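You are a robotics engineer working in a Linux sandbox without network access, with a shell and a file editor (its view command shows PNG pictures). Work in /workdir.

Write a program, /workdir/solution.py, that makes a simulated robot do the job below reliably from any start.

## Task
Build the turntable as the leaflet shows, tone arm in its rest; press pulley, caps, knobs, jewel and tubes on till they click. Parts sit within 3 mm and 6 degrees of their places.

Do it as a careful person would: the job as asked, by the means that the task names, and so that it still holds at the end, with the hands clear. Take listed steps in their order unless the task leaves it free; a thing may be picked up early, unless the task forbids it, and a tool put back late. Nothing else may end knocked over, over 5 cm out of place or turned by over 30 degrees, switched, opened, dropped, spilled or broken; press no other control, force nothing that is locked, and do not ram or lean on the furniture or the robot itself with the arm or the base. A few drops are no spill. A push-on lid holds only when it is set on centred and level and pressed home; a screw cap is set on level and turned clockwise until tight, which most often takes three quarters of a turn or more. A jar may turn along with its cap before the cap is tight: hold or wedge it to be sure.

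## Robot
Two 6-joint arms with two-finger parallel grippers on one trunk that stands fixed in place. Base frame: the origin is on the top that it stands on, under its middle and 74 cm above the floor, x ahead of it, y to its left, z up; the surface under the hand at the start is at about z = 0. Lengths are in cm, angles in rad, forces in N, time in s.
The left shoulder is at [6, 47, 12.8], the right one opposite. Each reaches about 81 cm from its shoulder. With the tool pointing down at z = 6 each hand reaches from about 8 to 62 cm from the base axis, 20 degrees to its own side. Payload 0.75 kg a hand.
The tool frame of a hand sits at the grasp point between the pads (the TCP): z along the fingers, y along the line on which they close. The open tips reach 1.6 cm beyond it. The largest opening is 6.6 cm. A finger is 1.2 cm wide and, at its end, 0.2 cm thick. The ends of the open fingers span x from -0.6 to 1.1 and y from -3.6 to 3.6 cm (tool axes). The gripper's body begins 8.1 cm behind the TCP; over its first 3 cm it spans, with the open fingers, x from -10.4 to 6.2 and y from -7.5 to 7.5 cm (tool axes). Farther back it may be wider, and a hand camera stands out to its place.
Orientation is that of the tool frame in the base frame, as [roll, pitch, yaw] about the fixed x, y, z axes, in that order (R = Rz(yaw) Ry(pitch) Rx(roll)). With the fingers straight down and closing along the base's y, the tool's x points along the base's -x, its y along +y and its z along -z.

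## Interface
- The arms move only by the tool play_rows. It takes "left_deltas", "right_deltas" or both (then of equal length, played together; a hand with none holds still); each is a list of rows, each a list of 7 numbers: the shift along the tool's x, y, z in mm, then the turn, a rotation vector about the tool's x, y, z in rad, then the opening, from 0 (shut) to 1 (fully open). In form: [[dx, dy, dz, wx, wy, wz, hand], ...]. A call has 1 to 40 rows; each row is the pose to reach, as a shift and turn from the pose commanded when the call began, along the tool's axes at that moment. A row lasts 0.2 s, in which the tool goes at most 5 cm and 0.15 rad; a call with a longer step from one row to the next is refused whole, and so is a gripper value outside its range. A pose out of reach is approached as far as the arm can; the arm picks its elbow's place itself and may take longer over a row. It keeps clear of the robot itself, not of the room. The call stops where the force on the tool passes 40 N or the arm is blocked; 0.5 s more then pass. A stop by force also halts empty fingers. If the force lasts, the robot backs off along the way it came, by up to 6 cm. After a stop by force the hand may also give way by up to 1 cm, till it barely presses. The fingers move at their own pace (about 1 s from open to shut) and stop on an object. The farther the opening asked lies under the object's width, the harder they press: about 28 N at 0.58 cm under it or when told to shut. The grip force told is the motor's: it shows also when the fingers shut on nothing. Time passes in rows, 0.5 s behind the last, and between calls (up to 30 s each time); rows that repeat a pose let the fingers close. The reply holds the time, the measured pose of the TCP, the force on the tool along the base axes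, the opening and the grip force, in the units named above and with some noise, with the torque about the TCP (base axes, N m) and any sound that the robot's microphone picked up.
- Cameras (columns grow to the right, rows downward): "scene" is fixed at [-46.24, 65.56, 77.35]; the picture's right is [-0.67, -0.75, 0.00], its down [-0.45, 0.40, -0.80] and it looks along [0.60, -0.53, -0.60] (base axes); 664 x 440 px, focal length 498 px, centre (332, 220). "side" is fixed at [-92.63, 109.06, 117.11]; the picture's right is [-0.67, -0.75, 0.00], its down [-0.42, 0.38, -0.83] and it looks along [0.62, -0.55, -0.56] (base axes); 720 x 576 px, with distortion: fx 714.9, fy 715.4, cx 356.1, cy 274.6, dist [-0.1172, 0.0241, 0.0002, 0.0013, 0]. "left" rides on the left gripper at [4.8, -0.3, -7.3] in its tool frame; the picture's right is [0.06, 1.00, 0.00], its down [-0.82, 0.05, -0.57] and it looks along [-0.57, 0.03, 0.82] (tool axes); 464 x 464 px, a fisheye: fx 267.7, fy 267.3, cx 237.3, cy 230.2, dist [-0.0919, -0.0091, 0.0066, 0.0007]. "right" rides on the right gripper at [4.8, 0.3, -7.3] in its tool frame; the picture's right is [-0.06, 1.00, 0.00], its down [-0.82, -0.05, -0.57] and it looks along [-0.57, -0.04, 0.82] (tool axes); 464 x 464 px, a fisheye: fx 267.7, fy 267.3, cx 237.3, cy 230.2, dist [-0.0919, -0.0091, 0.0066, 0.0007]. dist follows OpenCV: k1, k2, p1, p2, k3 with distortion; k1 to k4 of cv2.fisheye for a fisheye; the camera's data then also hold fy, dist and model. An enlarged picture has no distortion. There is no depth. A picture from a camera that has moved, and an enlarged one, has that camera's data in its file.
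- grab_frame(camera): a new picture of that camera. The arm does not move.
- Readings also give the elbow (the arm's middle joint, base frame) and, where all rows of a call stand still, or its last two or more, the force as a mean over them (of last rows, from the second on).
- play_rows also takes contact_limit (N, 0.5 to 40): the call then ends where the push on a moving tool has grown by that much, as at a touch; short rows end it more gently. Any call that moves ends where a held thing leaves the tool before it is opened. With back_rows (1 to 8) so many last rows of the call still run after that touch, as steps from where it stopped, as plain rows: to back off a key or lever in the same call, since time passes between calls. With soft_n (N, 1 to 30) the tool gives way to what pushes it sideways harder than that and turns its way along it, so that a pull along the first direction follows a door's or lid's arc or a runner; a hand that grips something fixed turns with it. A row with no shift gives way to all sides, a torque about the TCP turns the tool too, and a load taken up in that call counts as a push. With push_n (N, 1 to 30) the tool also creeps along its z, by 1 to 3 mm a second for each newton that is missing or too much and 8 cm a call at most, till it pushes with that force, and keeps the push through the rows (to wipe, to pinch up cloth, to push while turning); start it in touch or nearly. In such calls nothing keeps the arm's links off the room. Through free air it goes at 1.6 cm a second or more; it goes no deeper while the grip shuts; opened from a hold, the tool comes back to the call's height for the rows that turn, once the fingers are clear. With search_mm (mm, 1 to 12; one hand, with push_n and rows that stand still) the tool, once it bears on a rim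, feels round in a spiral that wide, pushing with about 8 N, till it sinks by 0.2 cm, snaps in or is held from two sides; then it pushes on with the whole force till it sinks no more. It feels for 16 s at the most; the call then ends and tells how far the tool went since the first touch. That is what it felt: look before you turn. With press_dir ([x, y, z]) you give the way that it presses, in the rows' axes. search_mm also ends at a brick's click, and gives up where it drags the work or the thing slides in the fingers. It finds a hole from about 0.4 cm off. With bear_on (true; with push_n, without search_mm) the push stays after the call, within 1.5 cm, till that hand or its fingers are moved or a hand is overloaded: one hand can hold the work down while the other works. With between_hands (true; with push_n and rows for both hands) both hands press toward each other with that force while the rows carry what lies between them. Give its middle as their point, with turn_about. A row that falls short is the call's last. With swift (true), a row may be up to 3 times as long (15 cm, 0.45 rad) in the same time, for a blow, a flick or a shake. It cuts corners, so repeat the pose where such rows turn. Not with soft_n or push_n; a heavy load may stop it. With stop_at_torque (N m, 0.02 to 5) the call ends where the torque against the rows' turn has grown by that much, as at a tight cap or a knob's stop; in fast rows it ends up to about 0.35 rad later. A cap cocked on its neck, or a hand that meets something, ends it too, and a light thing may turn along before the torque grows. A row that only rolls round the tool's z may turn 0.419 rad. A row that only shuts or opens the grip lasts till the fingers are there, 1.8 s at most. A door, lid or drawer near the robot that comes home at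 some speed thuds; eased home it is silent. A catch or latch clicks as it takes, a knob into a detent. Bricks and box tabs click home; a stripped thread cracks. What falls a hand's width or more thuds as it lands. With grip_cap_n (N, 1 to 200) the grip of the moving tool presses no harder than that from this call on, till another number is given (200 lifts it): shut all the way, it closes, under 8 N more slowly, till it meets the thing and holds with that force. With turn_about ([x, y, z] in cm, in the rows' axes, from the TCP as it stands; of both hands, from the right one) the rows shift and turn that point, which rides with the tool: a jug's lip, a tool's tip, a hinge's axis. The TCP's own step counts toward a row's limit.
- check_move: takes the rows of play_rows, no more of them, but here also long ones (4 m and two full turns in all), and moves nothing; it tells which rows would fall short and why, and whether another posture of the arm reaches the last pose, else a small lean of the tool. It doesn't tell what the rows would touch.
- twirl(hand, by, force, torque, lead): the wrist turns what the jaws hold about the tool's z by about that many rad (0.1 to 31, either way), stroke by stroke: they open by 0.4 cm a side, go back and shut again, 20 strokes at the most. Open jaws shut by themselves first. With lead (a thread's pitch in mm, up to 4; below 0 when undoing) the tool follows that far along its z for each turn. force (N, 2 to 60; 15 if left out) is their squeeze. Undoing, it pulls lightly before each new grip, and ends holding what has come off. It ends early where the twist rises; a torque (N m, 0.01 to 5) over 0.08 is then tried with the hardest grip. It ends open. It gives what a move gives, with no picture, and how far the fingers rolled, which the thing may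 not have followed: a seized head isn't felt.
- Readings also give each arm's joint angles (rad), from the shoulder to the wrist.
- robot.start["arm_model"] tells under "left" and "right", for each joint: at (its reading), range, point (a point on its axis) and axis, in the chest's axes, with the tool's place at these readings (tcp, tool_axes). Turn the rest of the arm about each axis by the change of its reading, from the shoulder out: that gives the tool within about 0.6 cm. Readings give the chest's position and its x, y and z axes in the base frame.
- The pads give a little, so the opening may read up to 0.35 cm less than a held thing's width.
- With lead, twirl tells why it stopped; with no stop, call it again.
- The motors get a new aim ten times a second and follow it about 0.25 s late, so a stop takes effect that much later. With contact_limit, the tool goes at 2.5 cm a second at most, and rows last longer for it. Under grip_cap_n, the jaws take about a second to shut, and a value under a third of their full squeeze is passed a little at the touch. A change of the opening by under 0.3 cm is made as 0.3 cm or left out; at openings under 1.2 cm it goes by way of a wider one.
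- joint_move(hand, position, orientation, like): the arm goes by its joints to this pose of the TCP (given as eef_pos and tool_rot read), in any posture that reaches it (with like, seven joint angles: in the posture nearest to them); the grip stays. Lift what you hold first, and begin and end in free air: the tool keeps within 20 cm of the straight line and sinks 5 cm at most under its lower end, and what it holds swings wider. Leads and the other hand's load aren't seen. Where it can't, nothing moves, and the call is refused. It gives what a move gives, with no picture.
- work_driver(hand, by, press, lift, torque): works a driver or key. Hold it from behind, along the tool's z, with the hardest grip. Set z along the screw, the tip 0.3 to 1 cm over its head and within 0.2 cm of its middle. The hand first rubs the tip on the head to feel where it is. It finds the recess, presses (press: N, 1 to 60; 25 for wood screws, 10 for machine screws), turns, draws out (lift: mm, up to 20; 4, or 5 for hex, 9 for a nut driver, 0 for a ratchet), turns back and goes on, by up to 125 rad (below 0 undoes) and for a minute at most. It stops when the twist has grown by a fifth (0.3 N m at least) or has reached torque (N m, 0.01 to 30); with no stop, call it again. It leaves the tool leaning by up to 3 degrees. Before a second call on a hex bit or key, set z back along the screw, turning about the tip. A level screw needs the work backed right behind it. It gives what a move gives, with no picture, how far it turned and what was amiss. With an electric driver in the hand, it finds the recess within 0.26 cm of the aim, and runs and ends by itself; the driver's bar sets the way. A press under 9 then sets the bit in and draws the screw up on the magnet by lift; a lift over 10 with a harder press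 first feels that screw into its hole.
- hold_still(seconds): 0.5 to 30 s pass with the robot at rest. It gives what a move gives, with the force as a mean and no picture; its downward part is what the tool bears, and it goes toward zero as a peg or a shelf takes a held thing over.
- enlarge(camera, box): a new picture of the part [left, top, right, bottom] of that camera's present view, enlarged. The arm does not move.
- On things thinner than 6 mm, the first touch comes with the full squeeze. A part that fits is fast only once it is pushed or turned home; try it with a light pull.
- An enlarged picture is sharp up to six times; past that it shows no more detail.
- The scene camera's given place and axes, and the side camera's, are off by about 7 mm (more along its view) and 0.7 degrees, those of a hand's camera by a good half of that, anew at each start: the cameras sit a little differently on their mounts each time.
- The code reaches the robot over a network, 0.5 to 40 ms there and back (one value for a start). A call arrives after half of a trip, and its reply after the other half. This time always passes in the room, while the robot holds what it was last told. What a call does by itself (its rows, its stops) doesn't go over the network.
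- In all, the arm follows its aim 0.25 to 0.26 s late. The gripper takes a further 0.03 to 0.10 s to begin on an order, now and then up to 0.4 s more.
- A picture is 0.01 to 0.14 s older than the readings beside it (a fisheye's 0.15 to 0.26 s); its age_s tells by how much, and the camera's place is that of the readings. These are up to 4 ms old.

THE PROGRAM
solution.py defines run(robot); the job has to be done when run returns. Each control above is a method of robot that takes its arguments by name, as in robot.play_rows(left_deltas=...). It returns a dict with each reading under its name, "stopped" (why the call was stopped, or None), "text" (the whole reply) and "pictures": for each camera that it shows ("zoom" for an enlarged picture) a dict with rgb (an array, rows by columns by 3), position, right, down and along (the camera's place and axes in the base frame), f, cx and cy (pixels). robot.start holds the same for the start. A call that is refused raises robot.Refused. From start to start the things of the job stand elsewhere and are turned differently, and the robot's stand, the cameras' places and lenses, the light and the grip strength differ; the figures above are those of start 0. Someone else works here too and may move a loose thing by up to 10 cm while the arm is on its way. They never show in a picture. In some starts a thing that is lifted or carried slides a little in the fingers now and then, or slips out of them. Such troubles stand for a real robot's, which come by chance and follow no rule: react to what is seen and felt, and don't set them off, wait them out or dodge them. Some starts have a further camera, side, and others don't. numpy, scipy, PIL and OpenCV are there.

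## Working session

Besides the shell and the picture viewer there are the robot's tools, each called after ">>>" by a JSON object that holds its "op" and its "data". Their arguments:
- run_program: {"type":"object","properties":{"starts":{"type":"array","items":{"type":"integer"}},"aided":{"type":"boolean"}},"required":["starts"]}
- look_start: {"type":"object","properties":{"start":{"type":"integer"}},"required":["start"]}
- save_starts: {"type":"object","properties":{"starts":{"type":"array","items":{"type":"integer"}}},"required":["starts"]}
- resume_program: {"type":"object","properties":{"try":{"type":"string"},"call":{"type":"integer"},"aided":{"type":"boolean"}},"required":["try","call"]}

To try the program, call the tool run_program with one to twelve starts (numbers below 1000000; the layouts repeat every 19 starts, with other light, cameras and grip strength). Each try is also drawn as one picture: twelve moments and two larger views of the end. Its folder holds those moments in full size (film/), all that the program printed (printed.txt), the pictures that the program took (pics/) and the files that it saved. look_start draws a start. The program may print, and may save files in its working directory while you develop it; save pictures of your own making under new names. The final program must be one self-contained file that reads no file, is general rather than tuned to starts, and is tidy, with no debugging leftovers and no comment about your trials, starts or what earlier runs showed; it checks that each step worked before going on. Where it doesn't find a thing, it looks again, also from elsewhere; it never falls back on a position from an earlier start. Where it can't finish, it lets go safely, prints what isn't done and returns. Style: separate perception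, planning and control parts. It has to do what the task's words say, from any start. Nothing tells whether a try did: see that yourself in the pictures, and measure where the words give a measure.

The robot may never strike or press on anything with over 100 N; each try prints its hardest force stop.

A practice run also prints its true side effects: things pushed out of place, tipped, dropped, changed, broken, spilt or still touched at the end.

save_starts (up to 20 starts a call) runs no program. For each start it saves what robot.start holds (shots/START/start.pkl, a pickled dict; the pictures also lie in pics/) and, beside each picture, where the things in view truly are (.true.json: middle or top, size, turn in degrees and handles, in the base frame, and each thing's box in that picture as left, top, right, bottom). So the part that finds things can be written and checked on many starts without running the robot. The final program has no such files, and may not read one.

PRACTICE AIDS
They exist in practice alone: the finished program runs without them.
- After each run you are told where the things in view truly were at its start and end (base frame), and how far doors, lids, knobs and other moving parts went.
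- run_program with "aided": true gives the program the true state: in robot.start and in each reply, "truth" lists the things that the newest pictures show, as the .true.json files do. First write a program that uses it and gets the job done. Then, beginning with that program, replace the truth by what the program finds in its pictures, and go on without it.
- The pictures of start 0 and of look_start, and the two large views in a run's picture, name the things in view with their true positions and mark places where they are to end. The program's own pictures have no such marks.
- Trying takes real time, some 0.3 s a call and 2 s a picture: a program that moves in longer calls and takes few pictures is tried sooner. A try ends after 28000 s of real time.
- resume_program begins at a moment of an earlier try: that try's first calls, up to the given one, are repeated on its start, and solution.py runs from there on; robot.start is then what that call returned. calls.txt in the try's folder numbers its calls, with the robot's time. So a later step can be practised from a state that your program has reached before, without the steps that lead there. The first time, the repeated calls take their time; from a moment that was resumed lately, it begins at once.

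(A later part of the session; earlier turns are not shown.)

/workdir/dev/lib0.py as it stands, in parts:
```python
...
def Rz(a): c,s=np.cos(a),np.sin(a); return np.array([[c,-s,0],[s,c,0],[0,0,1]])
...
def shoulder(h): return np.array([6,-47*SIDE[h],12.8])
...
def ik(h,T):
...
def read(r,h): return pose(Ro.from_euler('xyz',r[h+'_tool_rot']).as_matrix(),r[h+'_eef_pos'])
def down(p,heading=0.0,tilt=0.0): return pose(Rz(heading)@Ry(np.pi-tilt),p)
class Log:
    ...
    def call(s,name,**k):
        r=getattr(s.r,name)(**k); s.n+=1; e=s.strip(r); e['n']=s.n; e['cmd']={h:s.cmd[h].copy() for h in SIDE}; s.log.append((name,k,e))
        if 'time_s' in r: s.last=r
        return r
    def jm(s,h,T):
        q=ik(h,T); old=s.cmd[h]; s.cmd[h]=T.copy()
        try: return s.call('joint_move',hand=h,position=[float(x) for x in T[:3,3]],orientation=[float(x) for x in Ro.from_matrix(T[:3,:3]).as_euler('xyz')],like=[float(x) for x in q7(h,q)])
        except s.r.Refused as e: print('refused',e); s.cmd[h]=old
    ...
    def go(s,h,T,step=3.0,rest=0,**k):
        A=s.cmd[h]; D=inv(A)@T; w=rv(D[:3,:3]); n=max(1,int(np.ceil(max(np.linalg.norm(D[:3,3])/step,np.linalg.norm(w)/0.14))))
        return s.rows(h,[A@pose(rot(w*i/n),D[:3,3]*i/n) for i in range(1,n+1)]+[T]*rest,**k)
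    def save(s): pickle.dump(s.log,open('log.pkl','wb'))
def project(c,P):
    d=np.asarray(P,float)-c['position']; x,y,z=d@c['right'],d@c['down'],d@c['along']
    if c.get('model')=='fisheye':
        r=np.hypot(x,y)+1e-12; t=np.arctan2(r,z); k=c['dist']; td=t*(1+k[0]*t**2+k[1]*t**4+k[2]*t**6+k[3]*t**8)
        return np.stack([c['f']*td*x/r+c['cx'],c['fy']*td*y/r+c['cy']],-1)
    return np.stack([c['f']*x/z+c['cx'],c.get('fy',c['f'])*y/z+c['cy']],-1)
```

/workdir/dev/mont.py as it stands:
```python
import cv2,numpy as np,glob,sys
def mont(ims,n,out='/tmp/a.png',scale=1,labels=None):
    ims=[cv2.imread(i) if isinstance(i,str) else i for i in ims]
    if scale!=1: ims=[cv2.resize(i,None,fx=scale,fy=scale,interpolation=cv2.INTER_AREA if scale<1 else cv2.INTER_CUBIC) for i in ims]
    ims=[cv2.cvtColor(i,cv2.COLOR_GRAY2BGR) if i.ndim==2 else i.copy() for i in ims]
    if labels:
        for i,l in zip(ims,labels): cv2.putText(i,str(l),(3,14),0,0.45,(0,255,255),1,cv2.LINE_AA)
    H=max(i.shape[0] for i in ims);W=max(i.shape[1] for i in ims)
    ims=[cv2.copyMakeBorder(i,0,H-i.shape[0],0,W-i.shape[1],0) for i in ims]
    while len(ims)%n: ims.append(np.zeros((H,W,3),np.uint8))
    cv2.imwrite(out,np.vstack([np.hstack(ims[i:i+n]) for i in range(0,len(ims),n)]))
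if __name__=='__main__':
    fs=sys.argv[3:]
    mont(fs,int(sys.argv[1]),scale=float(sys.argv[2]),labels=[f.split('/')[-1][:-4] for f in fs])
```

>>> {"op": "run_program", "data": {"starts": [1,3,18,14], "aided": true}}

```text
start 1: the program ran to its end; ended at 3 s after 9 calls; force stops 0; side effects: none; picture: runs/005_start1/film.png
truly, at the start (base frame, cm): turntable plinth middle [31.6, -2.3, 5.5], turned -92.0 degrees; motor middle [23.4, 26.9, 2.3], turned -127.0 degrees; idler wheel middle [14.6, 2.2, 0.5], turned 172.0 degrees; thrust bearing middle [16.2, 26.1, 0.6], turned -74.0 degrees; drive drum middle [16.9, 35.8, 1.3], turned 58.0 degrees; platter middle [41.1, 33.9, 1.9], turned -103.0 degrees; counterweight middle [8.5, -15.9, 0.7], turned 97.0 degrees; arm rest middle [55.0, -29.9, 2.9], turned -40.0 degrees; arm pillar middle [35.4, -32.5, 2.9], turned 100.0 degrees; capacitor middle [9.5, -20.4, 1.9], turned 125.0 degrees; tone arm middle [24.4, -40.0, 1.6], turned -171.0 degrees; motor pulley middle [8.4, -34.3, 0.7], turned 110.0 degrees; idler cap middle [34.4, -51.9, 0.6], turned 56.0 degrees; spindle cap middle [60.2, -29.3, 0.7], turned -126.0 degrees; lamp jewel middle [44.7, -24.7, 0.7], turned 111.0 degrees; plain knob middle [41.3, -29.6, 0.9], turned 76.0 degrees
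truly, at the end (base frame, cm): turntable plinth middle [31.6, -2.3, 5.5], turned -92.0 degrees; motor middle [23.4, 26.9, 2.3], turned -127.0 degrees; idler wheel middle [14.6, 2.2, 0.5], turned 172.0 degrees; thrust bearing middle [16.2, 26.1, 0.6], turned -74.0 degrees; drive drum middle [16.9, 35.8, 1.3], turned 58.0 degrees; platter middle [41.1, 33.9, 1.9], turned -103.0 degrees; counterweight middle [8.5, -15.9, 0.7], turned 97.0 degrees; arm rest middle [55.0, -29.9, 2.9], turned -40.0 degrees; arm pillar middle [35.4, -32.5, 2.9], turned 100.0 degrees; capacitor middle [9.5, -20.4, 1.9], turned 125.0 degrees; tone arm middle [24.4, -40.0, 1.6], turned -171.0 degrees; motor pulley middle [8.4, -34.3, 0.7], turned 110.0 degrees; idler cap middle [34.4, -51.9, 0.6], turned 56.0 degrees; spindle cap middle [60.2, -29.3, 0.7], turned -126.0 degrees; lamp jewel middle [44.7, -24.7, 0.7], turned 111.0 degrees; plain knob middle [41.3, -29.6, 0.9], turned 76.0 degrees
[-0.03  0.01 -0.  ] [ 0.     0.001 -0.001 -0.     0.    -0.001]
[ 0.02  0.03 -0.  ] [-0.    -0.001  0.001 -0.001 -0.     0.   ]
3.4458465576171875

start 3: the program ran to its end; ended at 4 s after 9 calls; force stops 0; side effects: none; picture: runs/005_start3/film.png
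truly, at the start (base frame, cm): turntable plinth middle [30.0, 13.2, 5.5], turned -88.0 degrees; motor middle [13.0, 11.6, 2.3], turned -114.0 degrees; idler wheel middle [8.5, 35.1, 0.5], turned -22.0 degrees; thrust bearing middle [13.9, 69.9, 0.6], turned 71.0 degrees; drive drum middle [10.0, 26.0, 1.3], turned -65.0 degrees; platter middle [32.1, 55.2, 1.9], turned 12.0 degrees; counterweight middle [28.1, -16.4, 0.7], turned -57.0 degrees; arm rest middle [36.4, -10.7, 2.9], turned -108.0 degrees; arm pillar middle [17.4, -35.7, 2.9], turned -147.0 degrees; capacitor middle [43.6, -11.9, 1.9], turned 98.0 degrees; tone arm middle [22.1, -7.5, 1.6], turned -93.0 degrees; motor pulley middle [34.5, -17.0, 0.7], turned 150.0 degrees; idler cap middle [54.2, -16.2, 0.6], turned 130.0 degrees; spindle cap middle [15.7, -27.4, 0.7], turned -48.0 degrees; lamp jewel middle [20.0, -22.0, 0.7], turned 141.0 degrees; plain knob middle [8.4, 4.4, 0.9], turned 167.0 degrees
truly, at the end (base frame, cm): turntable plinth middle [30.0, 13.2, 5.5], turned -88.0 degrees; motor middle [13.0, 11.6, 2.3], turned -114.0 degrees; idler wheel middle [8.5, 35.1, 0.5], turned -22.0 degrees; thrust bearing middle [13.9, 69.9, 0.6], turned 71.0 degrees; drive drum middle [10.0, 26.0, 1.3], turned -65.0 degrees; platter middle [32.1, 55.2, 1.9], turned 12.0 degrees; counterweight middle [28.1, -16.4, 0.7], turned -57.0 degrees; arm rest middle [36.4, -10.7, 2.9], turned -108.0 degrees; arm pillar middle [17.4, -35.7, 2.9], turned -147.0 degrees; capacitor middle [43.6, -11.9, 1.9], turned 98.0 degrees; tone arm middle [22.1, -7.5, 1.6], turned -93.0 degrees; motor pulley middle [34.5, -17.0, 0.7], turned 150.0 degrees; idler cap middle [54.2, -16.2, 0.6], turned 130.0 degrees; spindle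 cap middle [15.7, -27.4, 0.7], turned -48.0 degrees; lamp jewel middle [20.0, -22.0, 0.7], turned 141.0 degrees; plain knob middle [8.4, 4.4, 0.9], turned 167.0 degrees
[-0.01  0.01 -0.  ] [-0.001  0.001 -0.001  0.002  0.     0.   ]
[ 0.03  0.03 -0.  ] [ 0.    -0.002  0.002 -0.001 -0.001  0.001]
4.314734935760498

start 18: the program ran to its end; ended at 4 s after 9 calls; force stops 0; side effects: none; picture: runs/005_start18/film.png
truly, at the start (base frame, cm): turntable plinth middle [32.0, 8.0, 5.5], turned -90.0 degrees; motor middle [23.2, 38.4, 2.3], turned 164.0 degrees; idler wheel middle [24.8, 57.2, 0.5], turned 166.0 degrees; thrust bearing middle [18.5, 44.2, 0.6], turned 64.0 degrees; drive drum middle [15.6, 18.6, 1.3], turned 78.0 degrees; platter middle [44.4, 41.6, 1.9], turned -93.0 degrees; counterweight middle [10.6, -30.6, 0.7], turned -37.0 degrees; arm rest middle [36.0, -12.8, 2.9], turned -5.0 degrees; arm pillar middle [22.2, -12.5, 2.9], turned 78.0 degrees; capacitor middle [16.7, -29.8, 1.9], turned -21.0 degrees; tone arm middle [43.0, -20.9, 1.6], turned -15.0 degrees; motor pulley middle [27.5, -29.2, 0.7], turned 32.0 degrees; idler cap middle [21.5, -23.8, 0.6], turned -120.0 degrees; spindle cap middle [34.0, -38.5, 0.7], turned -175.0 degrees; lamp jewel middle [55.2, -18.6, 0.7], turned 12.0 degrees; plain knob middle [25.7, -38.1, 0.9], turned 53.0 degrees
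truly, at the end (base frame, cm): turntable plinth middle [32.0, 8.0, 5.5], turned -90.0 degrees; motor middle [23.2, 38.4, 2.3], turned 164.0 degrees; idler wheel middle [24.8, 57.2, 0.5], turned 166.0 degrees; thrust bearing middle [18.5, 44.2, 0.6], turned 64.0 degrees; drive drum middle [15.6, 18.6, 1.3], turned 78.0 degrees; platter middle [44.4, 41.6, 1.9], turned -93.0 degrees; counterweight middle [10.6, -30.6, 0.7], turned -37.0 degrees; arm rest middle [36.0, -12.8, 2.9], turned -5.0 degrees; arm pillar middle [22.2, -12.5, 2.9], turned 78.0 degrees; capacitor middle [16.7, -29.8, 1.9], turned -21.0 degrees; tone arm middle [43.0, -20.9, 1.6], turned -15.0 degrees; motor pulley middle [27.5, -29.2, 0.7], turned 32.0 degrees; idler cap middle [21.5, -23.8, 0.6], turned -120.0 degrees; spindle cap middle [34.0, -38.5, 0.7], turned -175.0 degrees; lamp jewel middle [55.2, -18.6, 0.7], turned 12.0 degrees; plain knob middle [25.7, -38.1, 0.9], turned 53.0 degrees
[ 0.01  0.04 -0.01] [-0.001  0.002 -0.004  0.001  0.002 -0.002]
[-0.    0.02 -0.01] [ 0.    -0.001  0.001 -0.001 -0.001  0.   ]
4.481834173202515

start 14: the program ran to its end; ended at 3 s after 9 calls; force stops 0; side effects: none; picture: runs/005_start14/film.png
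truly, at the start (base frame, cm): turntable plinth middle [31.7, -2.1, 5.5], turned -89.0 degrees; motor middle [23.3, 18.4, 2.3], turned -179.0 degrees; idler wheel middle [14.3, 5.5, 0.5], turned -17.0 degrees; thrust bearing middle [32.3, 18.7, 0.6], turned 39.0 degrees; drive drum middle [28.4, 34.8, 1.3], turned -30.0 degrees; platter middle [48.2, 39.0, 1.9], turned 82.0 degrees; counterweight middle [32.5, -23.4, 0.7], turned 154.0 degrees; arm rest middle [43.0, -26.9, 2.9], turned -3.0 degrees; arm pillar middle [47.6, -13.8, 2.9], turned -141.0 degrees; capacitor middle [26.9, -58.2, 1.9], turned -158.0 degrees; tone arm middle [9.9, -17.1, 1.6], turned 143.0 degrees; motor pulley middle [32.3, -29.5, 0.7], turned -8.0 degrees; idler cap middle [34.9, -52.9, 0.6], turned 2.0 degrees; spindle cap middle [42.6, -42.6, 0.7], turned -36.0 degrees; lamp jewel middle [4.7, -28.9, 0.7], turned 126.0 degrees; plain knob middle [30.3, -34.7, 0.9], turned -175.0 degrees
truly, at the end (base frame, cm): turntable plinth middle [31.7, -2.1, 5.5], turned -89.0 degrees; motor middle [23.3, 18.4, 2.3], turned -179.0 degrees; idler wheel middle [14.3, 5.5, 0.5], turned -17.0 degrees; thrust bearing middle [32.3, 18.7, 0.6], turned 39.0 degrees; drive drum middle [28.4, 34.8, 1.3], turned -30.0 degrees; platter middle [48.2, 39.0, 1.9], turned 82.0 degrees; counterweight middle [32.5, -23.4, 0.7], turned 154.0 degrees; arm rest middle [43.0, -26.9, 2.9], turned -3.0 degrees; arm pillar middle [47.6, -13.8, 2.9], turned -141.0 degrees; capacitor middle [26.9, -58.2, 1.9], turned -158.0 degrees; tone arm middle [9.9, -17.1, 1.6], turned 143.0 degrees; motor pulley middle [32.3, -29.5, 0.7], turned -8.0 degrees; idler cap middle [34.9, -52.9, 0.6], turned 2.0 degrees; spindle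 cap middle [42.6, -42.6, 0.7], turned -36.0 degrees; lamp jewel middle [4.7, -28.9, 0.7], turned 126.0 degrees; plain knob middle [30.3, -34.7, 0.9], turned -175.0 degrees
[-0.03 -0.    0.01] [ 0.     0.001 -0.001 -0.    -0.    -0.   ]
[ 0.01  0.01 -0.  ] [-0.001 -0.001  0.001  0.    -0.001  0.001]
3.8323287963867188
```

```bash
cd /workdir; ls runs runs/*start3; python3 dev/mont.py 3 1 runs/*_start3/pics/*zoom.png runs/005*/pics/*zoom.png
```

```text
runs:
002_start1
003_start1
004_start1
005_start1
005_start14
005_start18
005_start3

runs/005_start3:
calls.txt
film
film.png
log.pkl
pics
printed.txt
solution.py
```

View /tmp/a.png

```text
read_image /tmp/a.png failed: ret.returncode=1, ret.stderr=b'convert: the picture is 1992x4400 pixels; each side may be at most 4096\n'
```

```bash
cd /workdir; python3 dev/mont.py 3 1 runs/005_start3/pics/*zoom.png runs/005_start1/pics/*zoom.png
```

```text
(no output)
```

View /tmp/a.png

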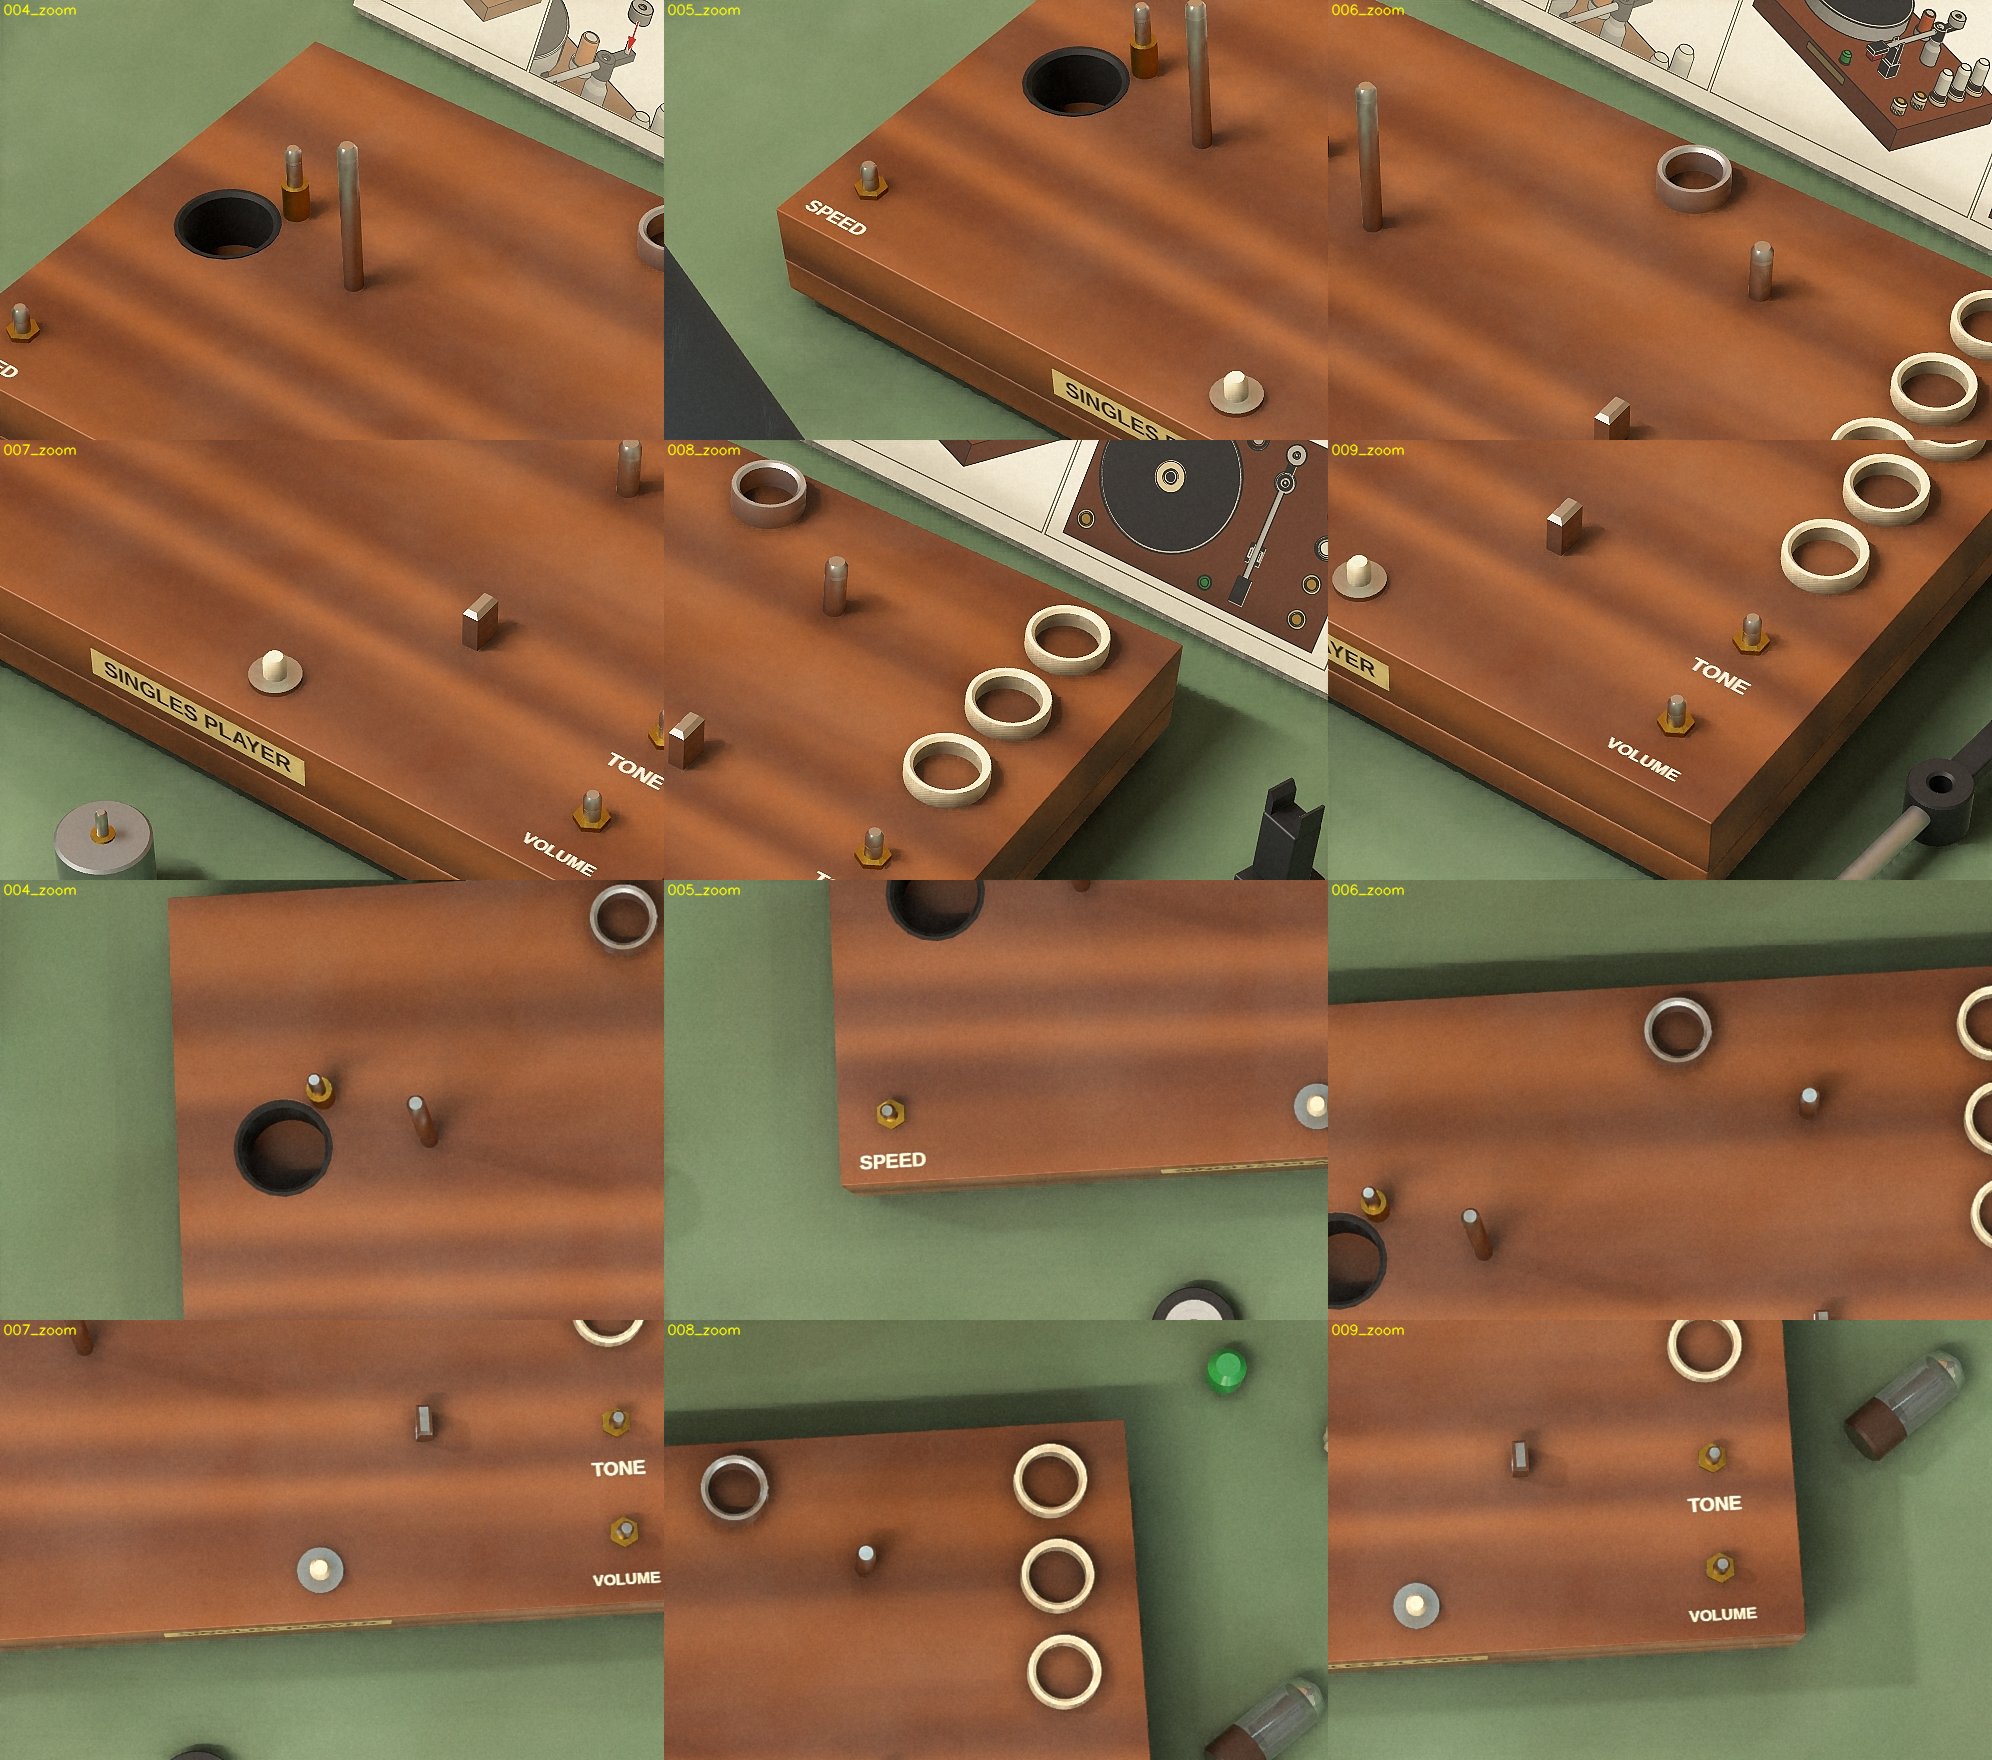

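```bash
cd /workdir; cat >> dev/lib0.py <<'E'
def zoom_at(L,h,c,P,half):
    u=project(c,P); b=[int(round(u[0]-half)),int(round(u[1]-half))]; b=[min(max(b[0],0),464-2*half),min(max(b[1],0),464-2*half)]
    return L.call('enlarge',camera=h,box=[b[0],b[1],b[0]+2*half,b[1]+2*half])
def heading_to(h,p):
    d=np.array(p[:2])-shoulder(h)[:2]; return np.arctan2(d[1],d[0])
def settle(L,h,T,n=2):
    for i in range(n):
        A=read(L.last,h); C=L.cmd[h].copy(); C[:3,3]+=T[:3,3]-A[:3,3]; C[:3,:3]=T[:3,:3]@A[:3,:3].T@C[:3,:3]; L.go(h,C,rest=1)
E
cat > exp/e2.py <<'E'
def run(robot):
    L=Log(robot)
    c=robot.start['pictures']['scene']
    d=c['along']+(411-c['cx'])/c['f']*c['right']+(180-c['cy'])/c['f']*c['down']; tube=c['position']+d*(1-c['position'][2])/d[2]
    things=[t for t in robot.start['truth'] if 'plinth' not in t['name']]+[dict(name='tube',centre=list(tube),size=[2,5,2])]
    for t in things:
        p=np.array(t['centre']); h='left' if p[1]>0 else 'right'; a=heading_to(h,p)
        if np.linalg.norm(p[:2]-shoulder(h)[:2])<18: a=0.3
        big=max(t['size'])
        for tilt,up in ((0.1,5.0),(0.55,6.0)):
            T=down(p+[0,0,t['size'][2]/2+up+(6 if big>10 else 0)],a,tilt)
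            if tilt>0.3: T[:3,3]+=Rz(a)@[-3.5,0,0]
            U=T.copy();U[2,3]=max(18,T[2,3])
            if ik(h,U) is None: continue
            if tilt<0.3: L.jm(h,U)
            L.go(h,T); settle(L,h,T,1)
            r=L.call('grab_frame',camera=h)
            zoom_at(L,h,r['pictures'][h],p,int(45+5.5*big)); print(L.n,t['name'],end='; ')
        L.go(h,U)
        if t['name']=='platter': L.jm(h,down([30,50,25]))
    L.save()
E
cat dev/lib0.py exp/e2.py > solution.py
```

```text
(no output)
```

>>> {"op": "run_program", "data": {"starts": [1], "aided": true}}

```text
start 1: the program ran to its end; ended at 121 s after 161 calls; force stops 0; side effects: none; picture: runs/006_start1/film.png
truly, at the start (base frame, cm): turntable plinth middle [31.6, -2.3, 5.5], turned -92.0 degrees; motor middle [23.4, 26.9, 2.3], turned -127.0 degrees; idler wheel middle [14.6, 2.2, 0.5], turned 172.0 degrees; thrust bearing middle [16.2, 26.1, 0.6], turned -74.0 degrees; drive drum middle [16.9, 35.8, 1.3], turned 58.0 degrees; platter middle [41.1, 33.9, 1.9], turned -103.0 degrees; counterweight middle [8.5, -15.9, 0.7], turned 97.0 degrees; arm rest middle [55.0, -29.9, 2.9], turned -40.0 degrees; arm pillar middle [35.4, -32.5, 2.9], turned 100.0 degrees; capacitor middle [9.5, -20.4, 1.9], turned 125.0 degrees; tone arm middle [24.4, -40.0, 1.6], turned -171.0 degrees; motor pulley middle [8.4, -34.3, 0.7], turned 110.0 degrees; idler cap middle [34.4, -51.9, 0.6], turned 56.0 degrees; spindle cap middle [60.2, -29.3, 0.7], turned -126.0 degrees; lamp jewel middle [44.7, -24.7, 0.7], turned 111.0 degrees; plain knob middle [41.3, -29.6, 0.9], turned 76.0 degrees
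truly, at the end (base frame, cm): turntable plinth middle [31.6, -2.3, 5.5], turned -92.0 degrees; motor middle [23.4, 26.9, 2.3], turned -127.0 degrees; idler wheel middle [14.6, 2.2, 0.5], turned 172.0 degrees; thrust bearing middle [16.2, 26.1, 0.6], turned -74.0 degrees; drive drum middle [16.9, 35.8, 1.3], turned 58.0 degrees; platter middle [41.1, 33.9, 1.9], turned -103.0 degrees; counterweight middle [8.5, -15.9, 0.7], turned 97.0 degrees; arm rest middle [55.0, -29.9, 2.9], turned -40.0 degrees; arm pillar middle [35.4, -32.5, 2.9], turned 100.0 degrees; capacitor middle [9.5, -20.4, 1.9], turned 125.0 degrees; tone arm middle [24.4, -40.0, 1.6], turned -171.0 degrees; motor pulley middle [8.4, -34.3, 0.7], turned 110.0 degrees; idler cap middle [34.4, -51.9, 0.6], turned 56.0 degrees; spindle cap middle [60.2, -29.3, 0.7], turned -126.0 degrees; lamp jewel middle [44.7, -24.7, 0.7], turned 111.0 degrees; plain knob middle [41.3, -29.6, 0.9], turned 76.0 degrees
5 motor; 9 motor; 15 idler wheel; 19 idler wheel; 25 thrust bearing; 29 thrust bearing; 35 drive drum; 39 drive drum; 45 platter; 49 platter; 56 counterweight; 60 counterweight; 66 arm rest; 70 arm rest; 76 arm pillar; 80 arm pillar; 86 capacitor; 90 capacitor; 96 tone arm; 100 tone arm; 106 motor pulley; 110 motor pulley; 116 idler cap; 120 idler cap; 126 spindle cap; 130 spindle cap; 136 lamp jewel; 140 lamp jewel; 146 plain knob; 150 plain knob; 156 tube; 160 tube;
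```

```bash
cd /workdir; python3 dev/mont.py 4 1 $(ls runs/006_start1/pics/*zoom.png | head -16)
```

```text
(no output)
```

View /tmp/a.png

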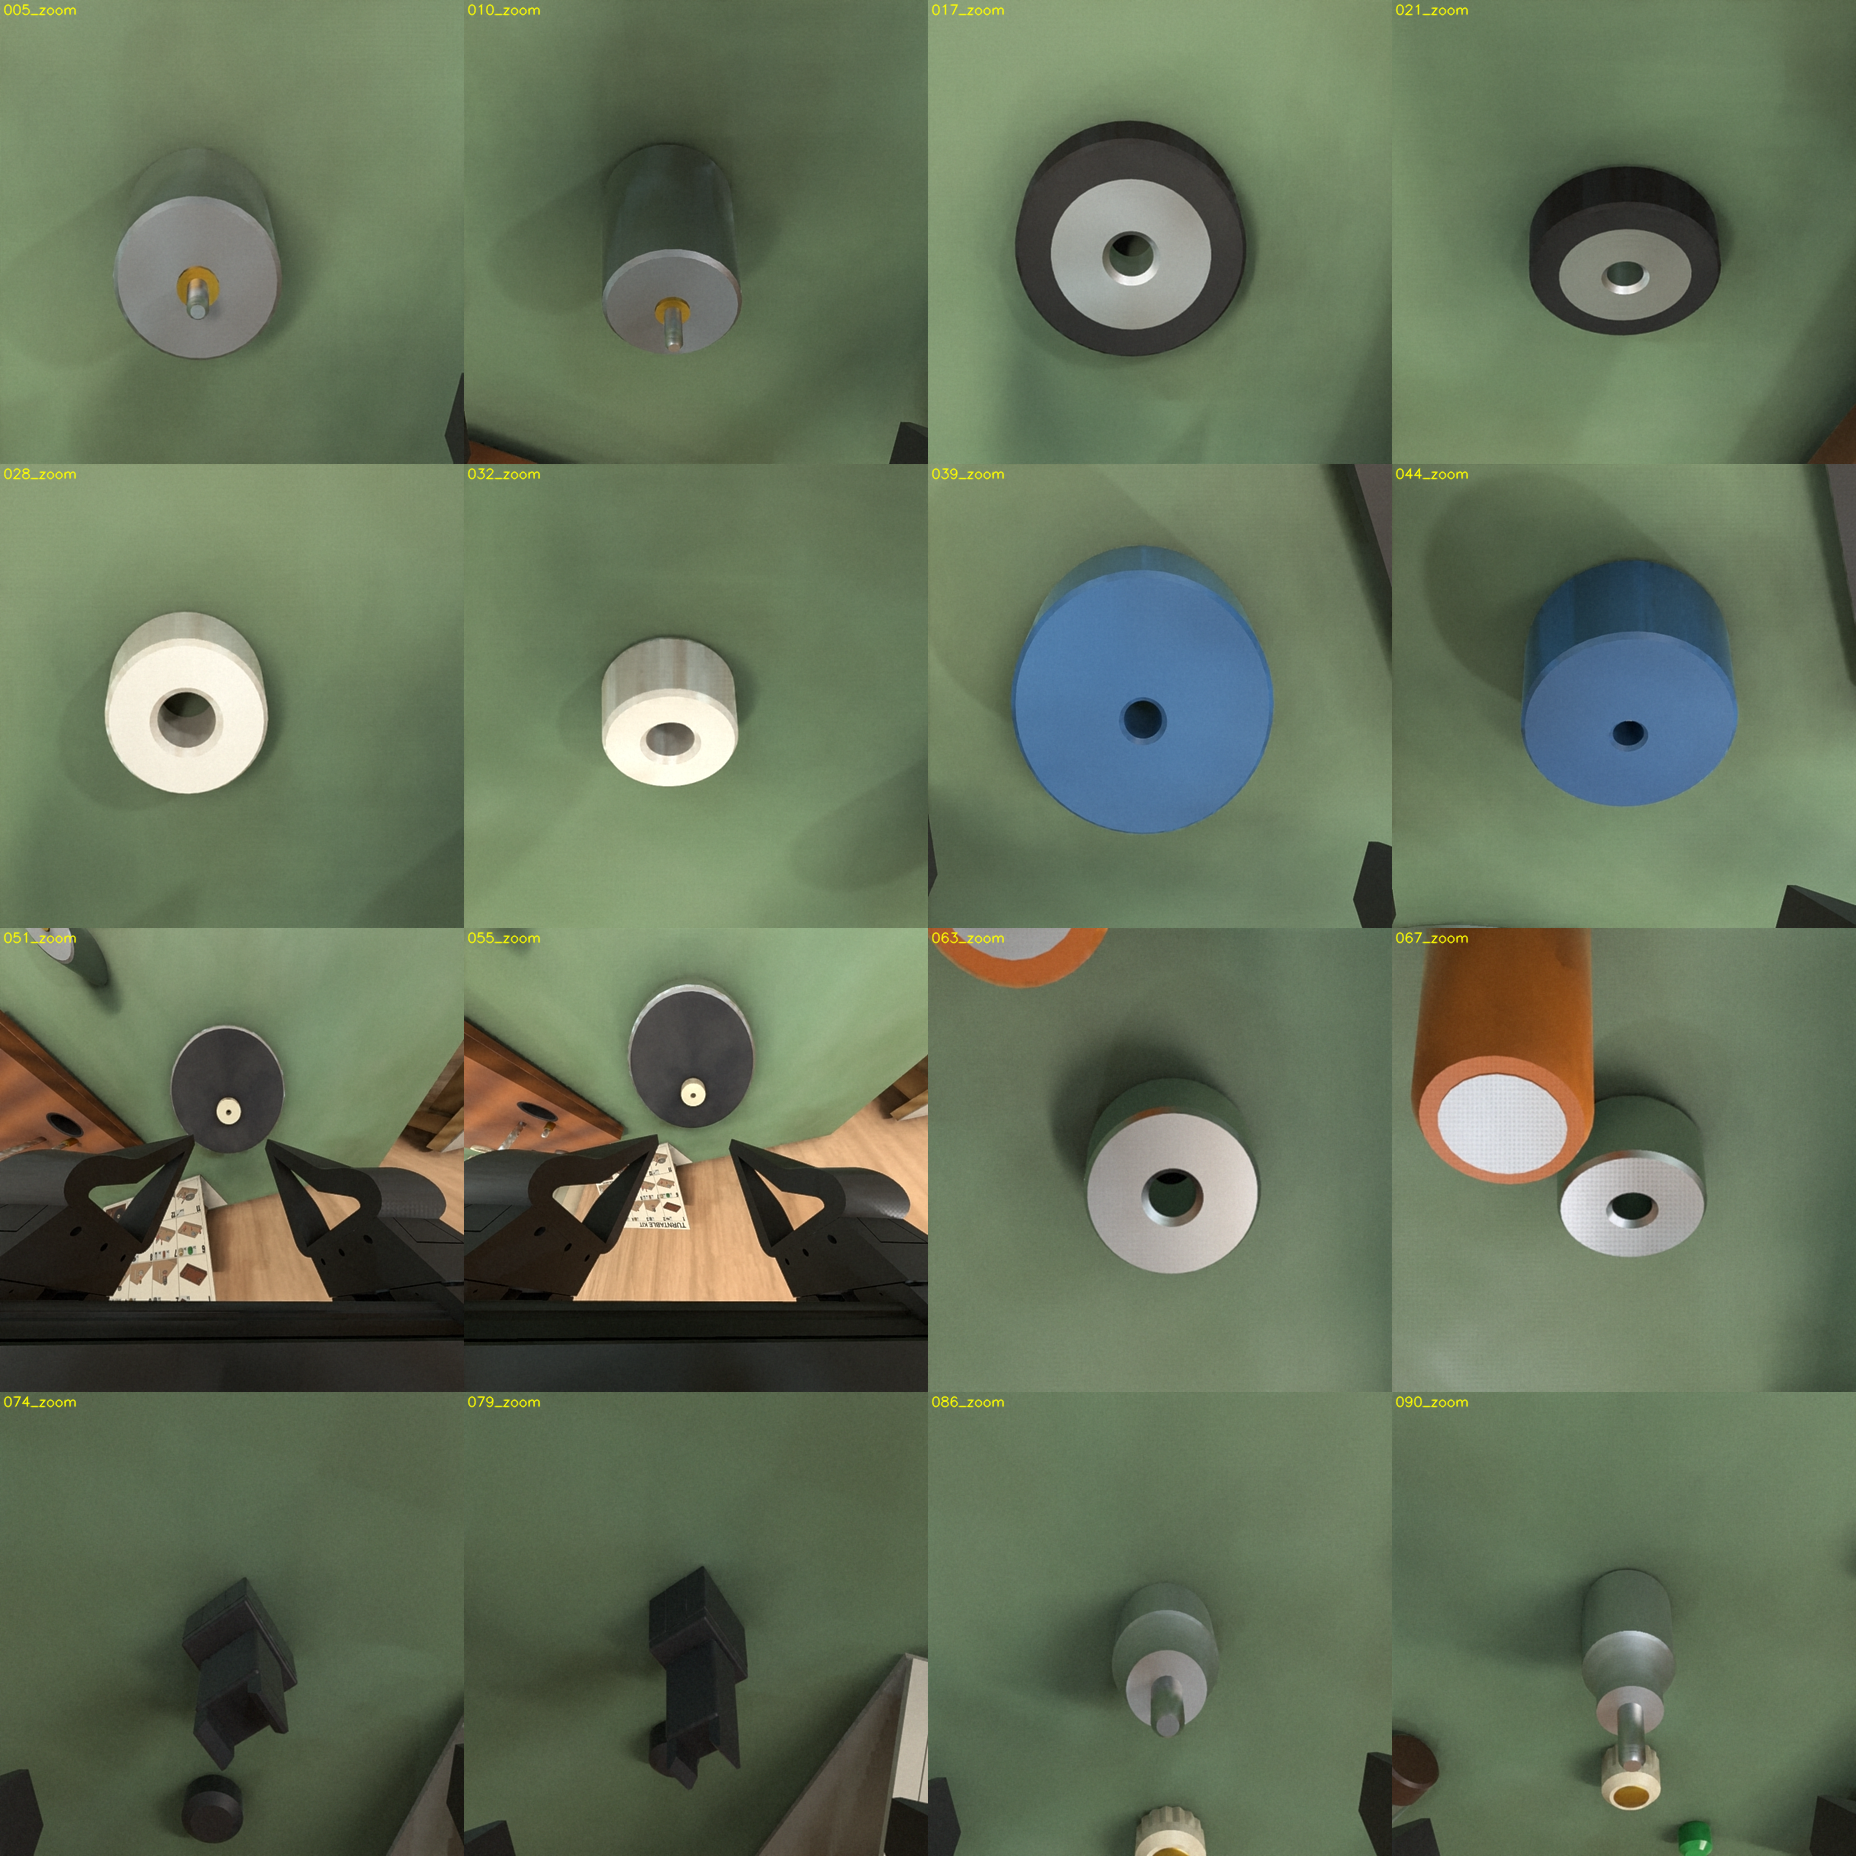

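```bash
cd /workdir; python3 dev/mont.py 4 1 $(ls runs/006_start1/pics/*zoom.png | tail -16)
```

```text
(no output)
```

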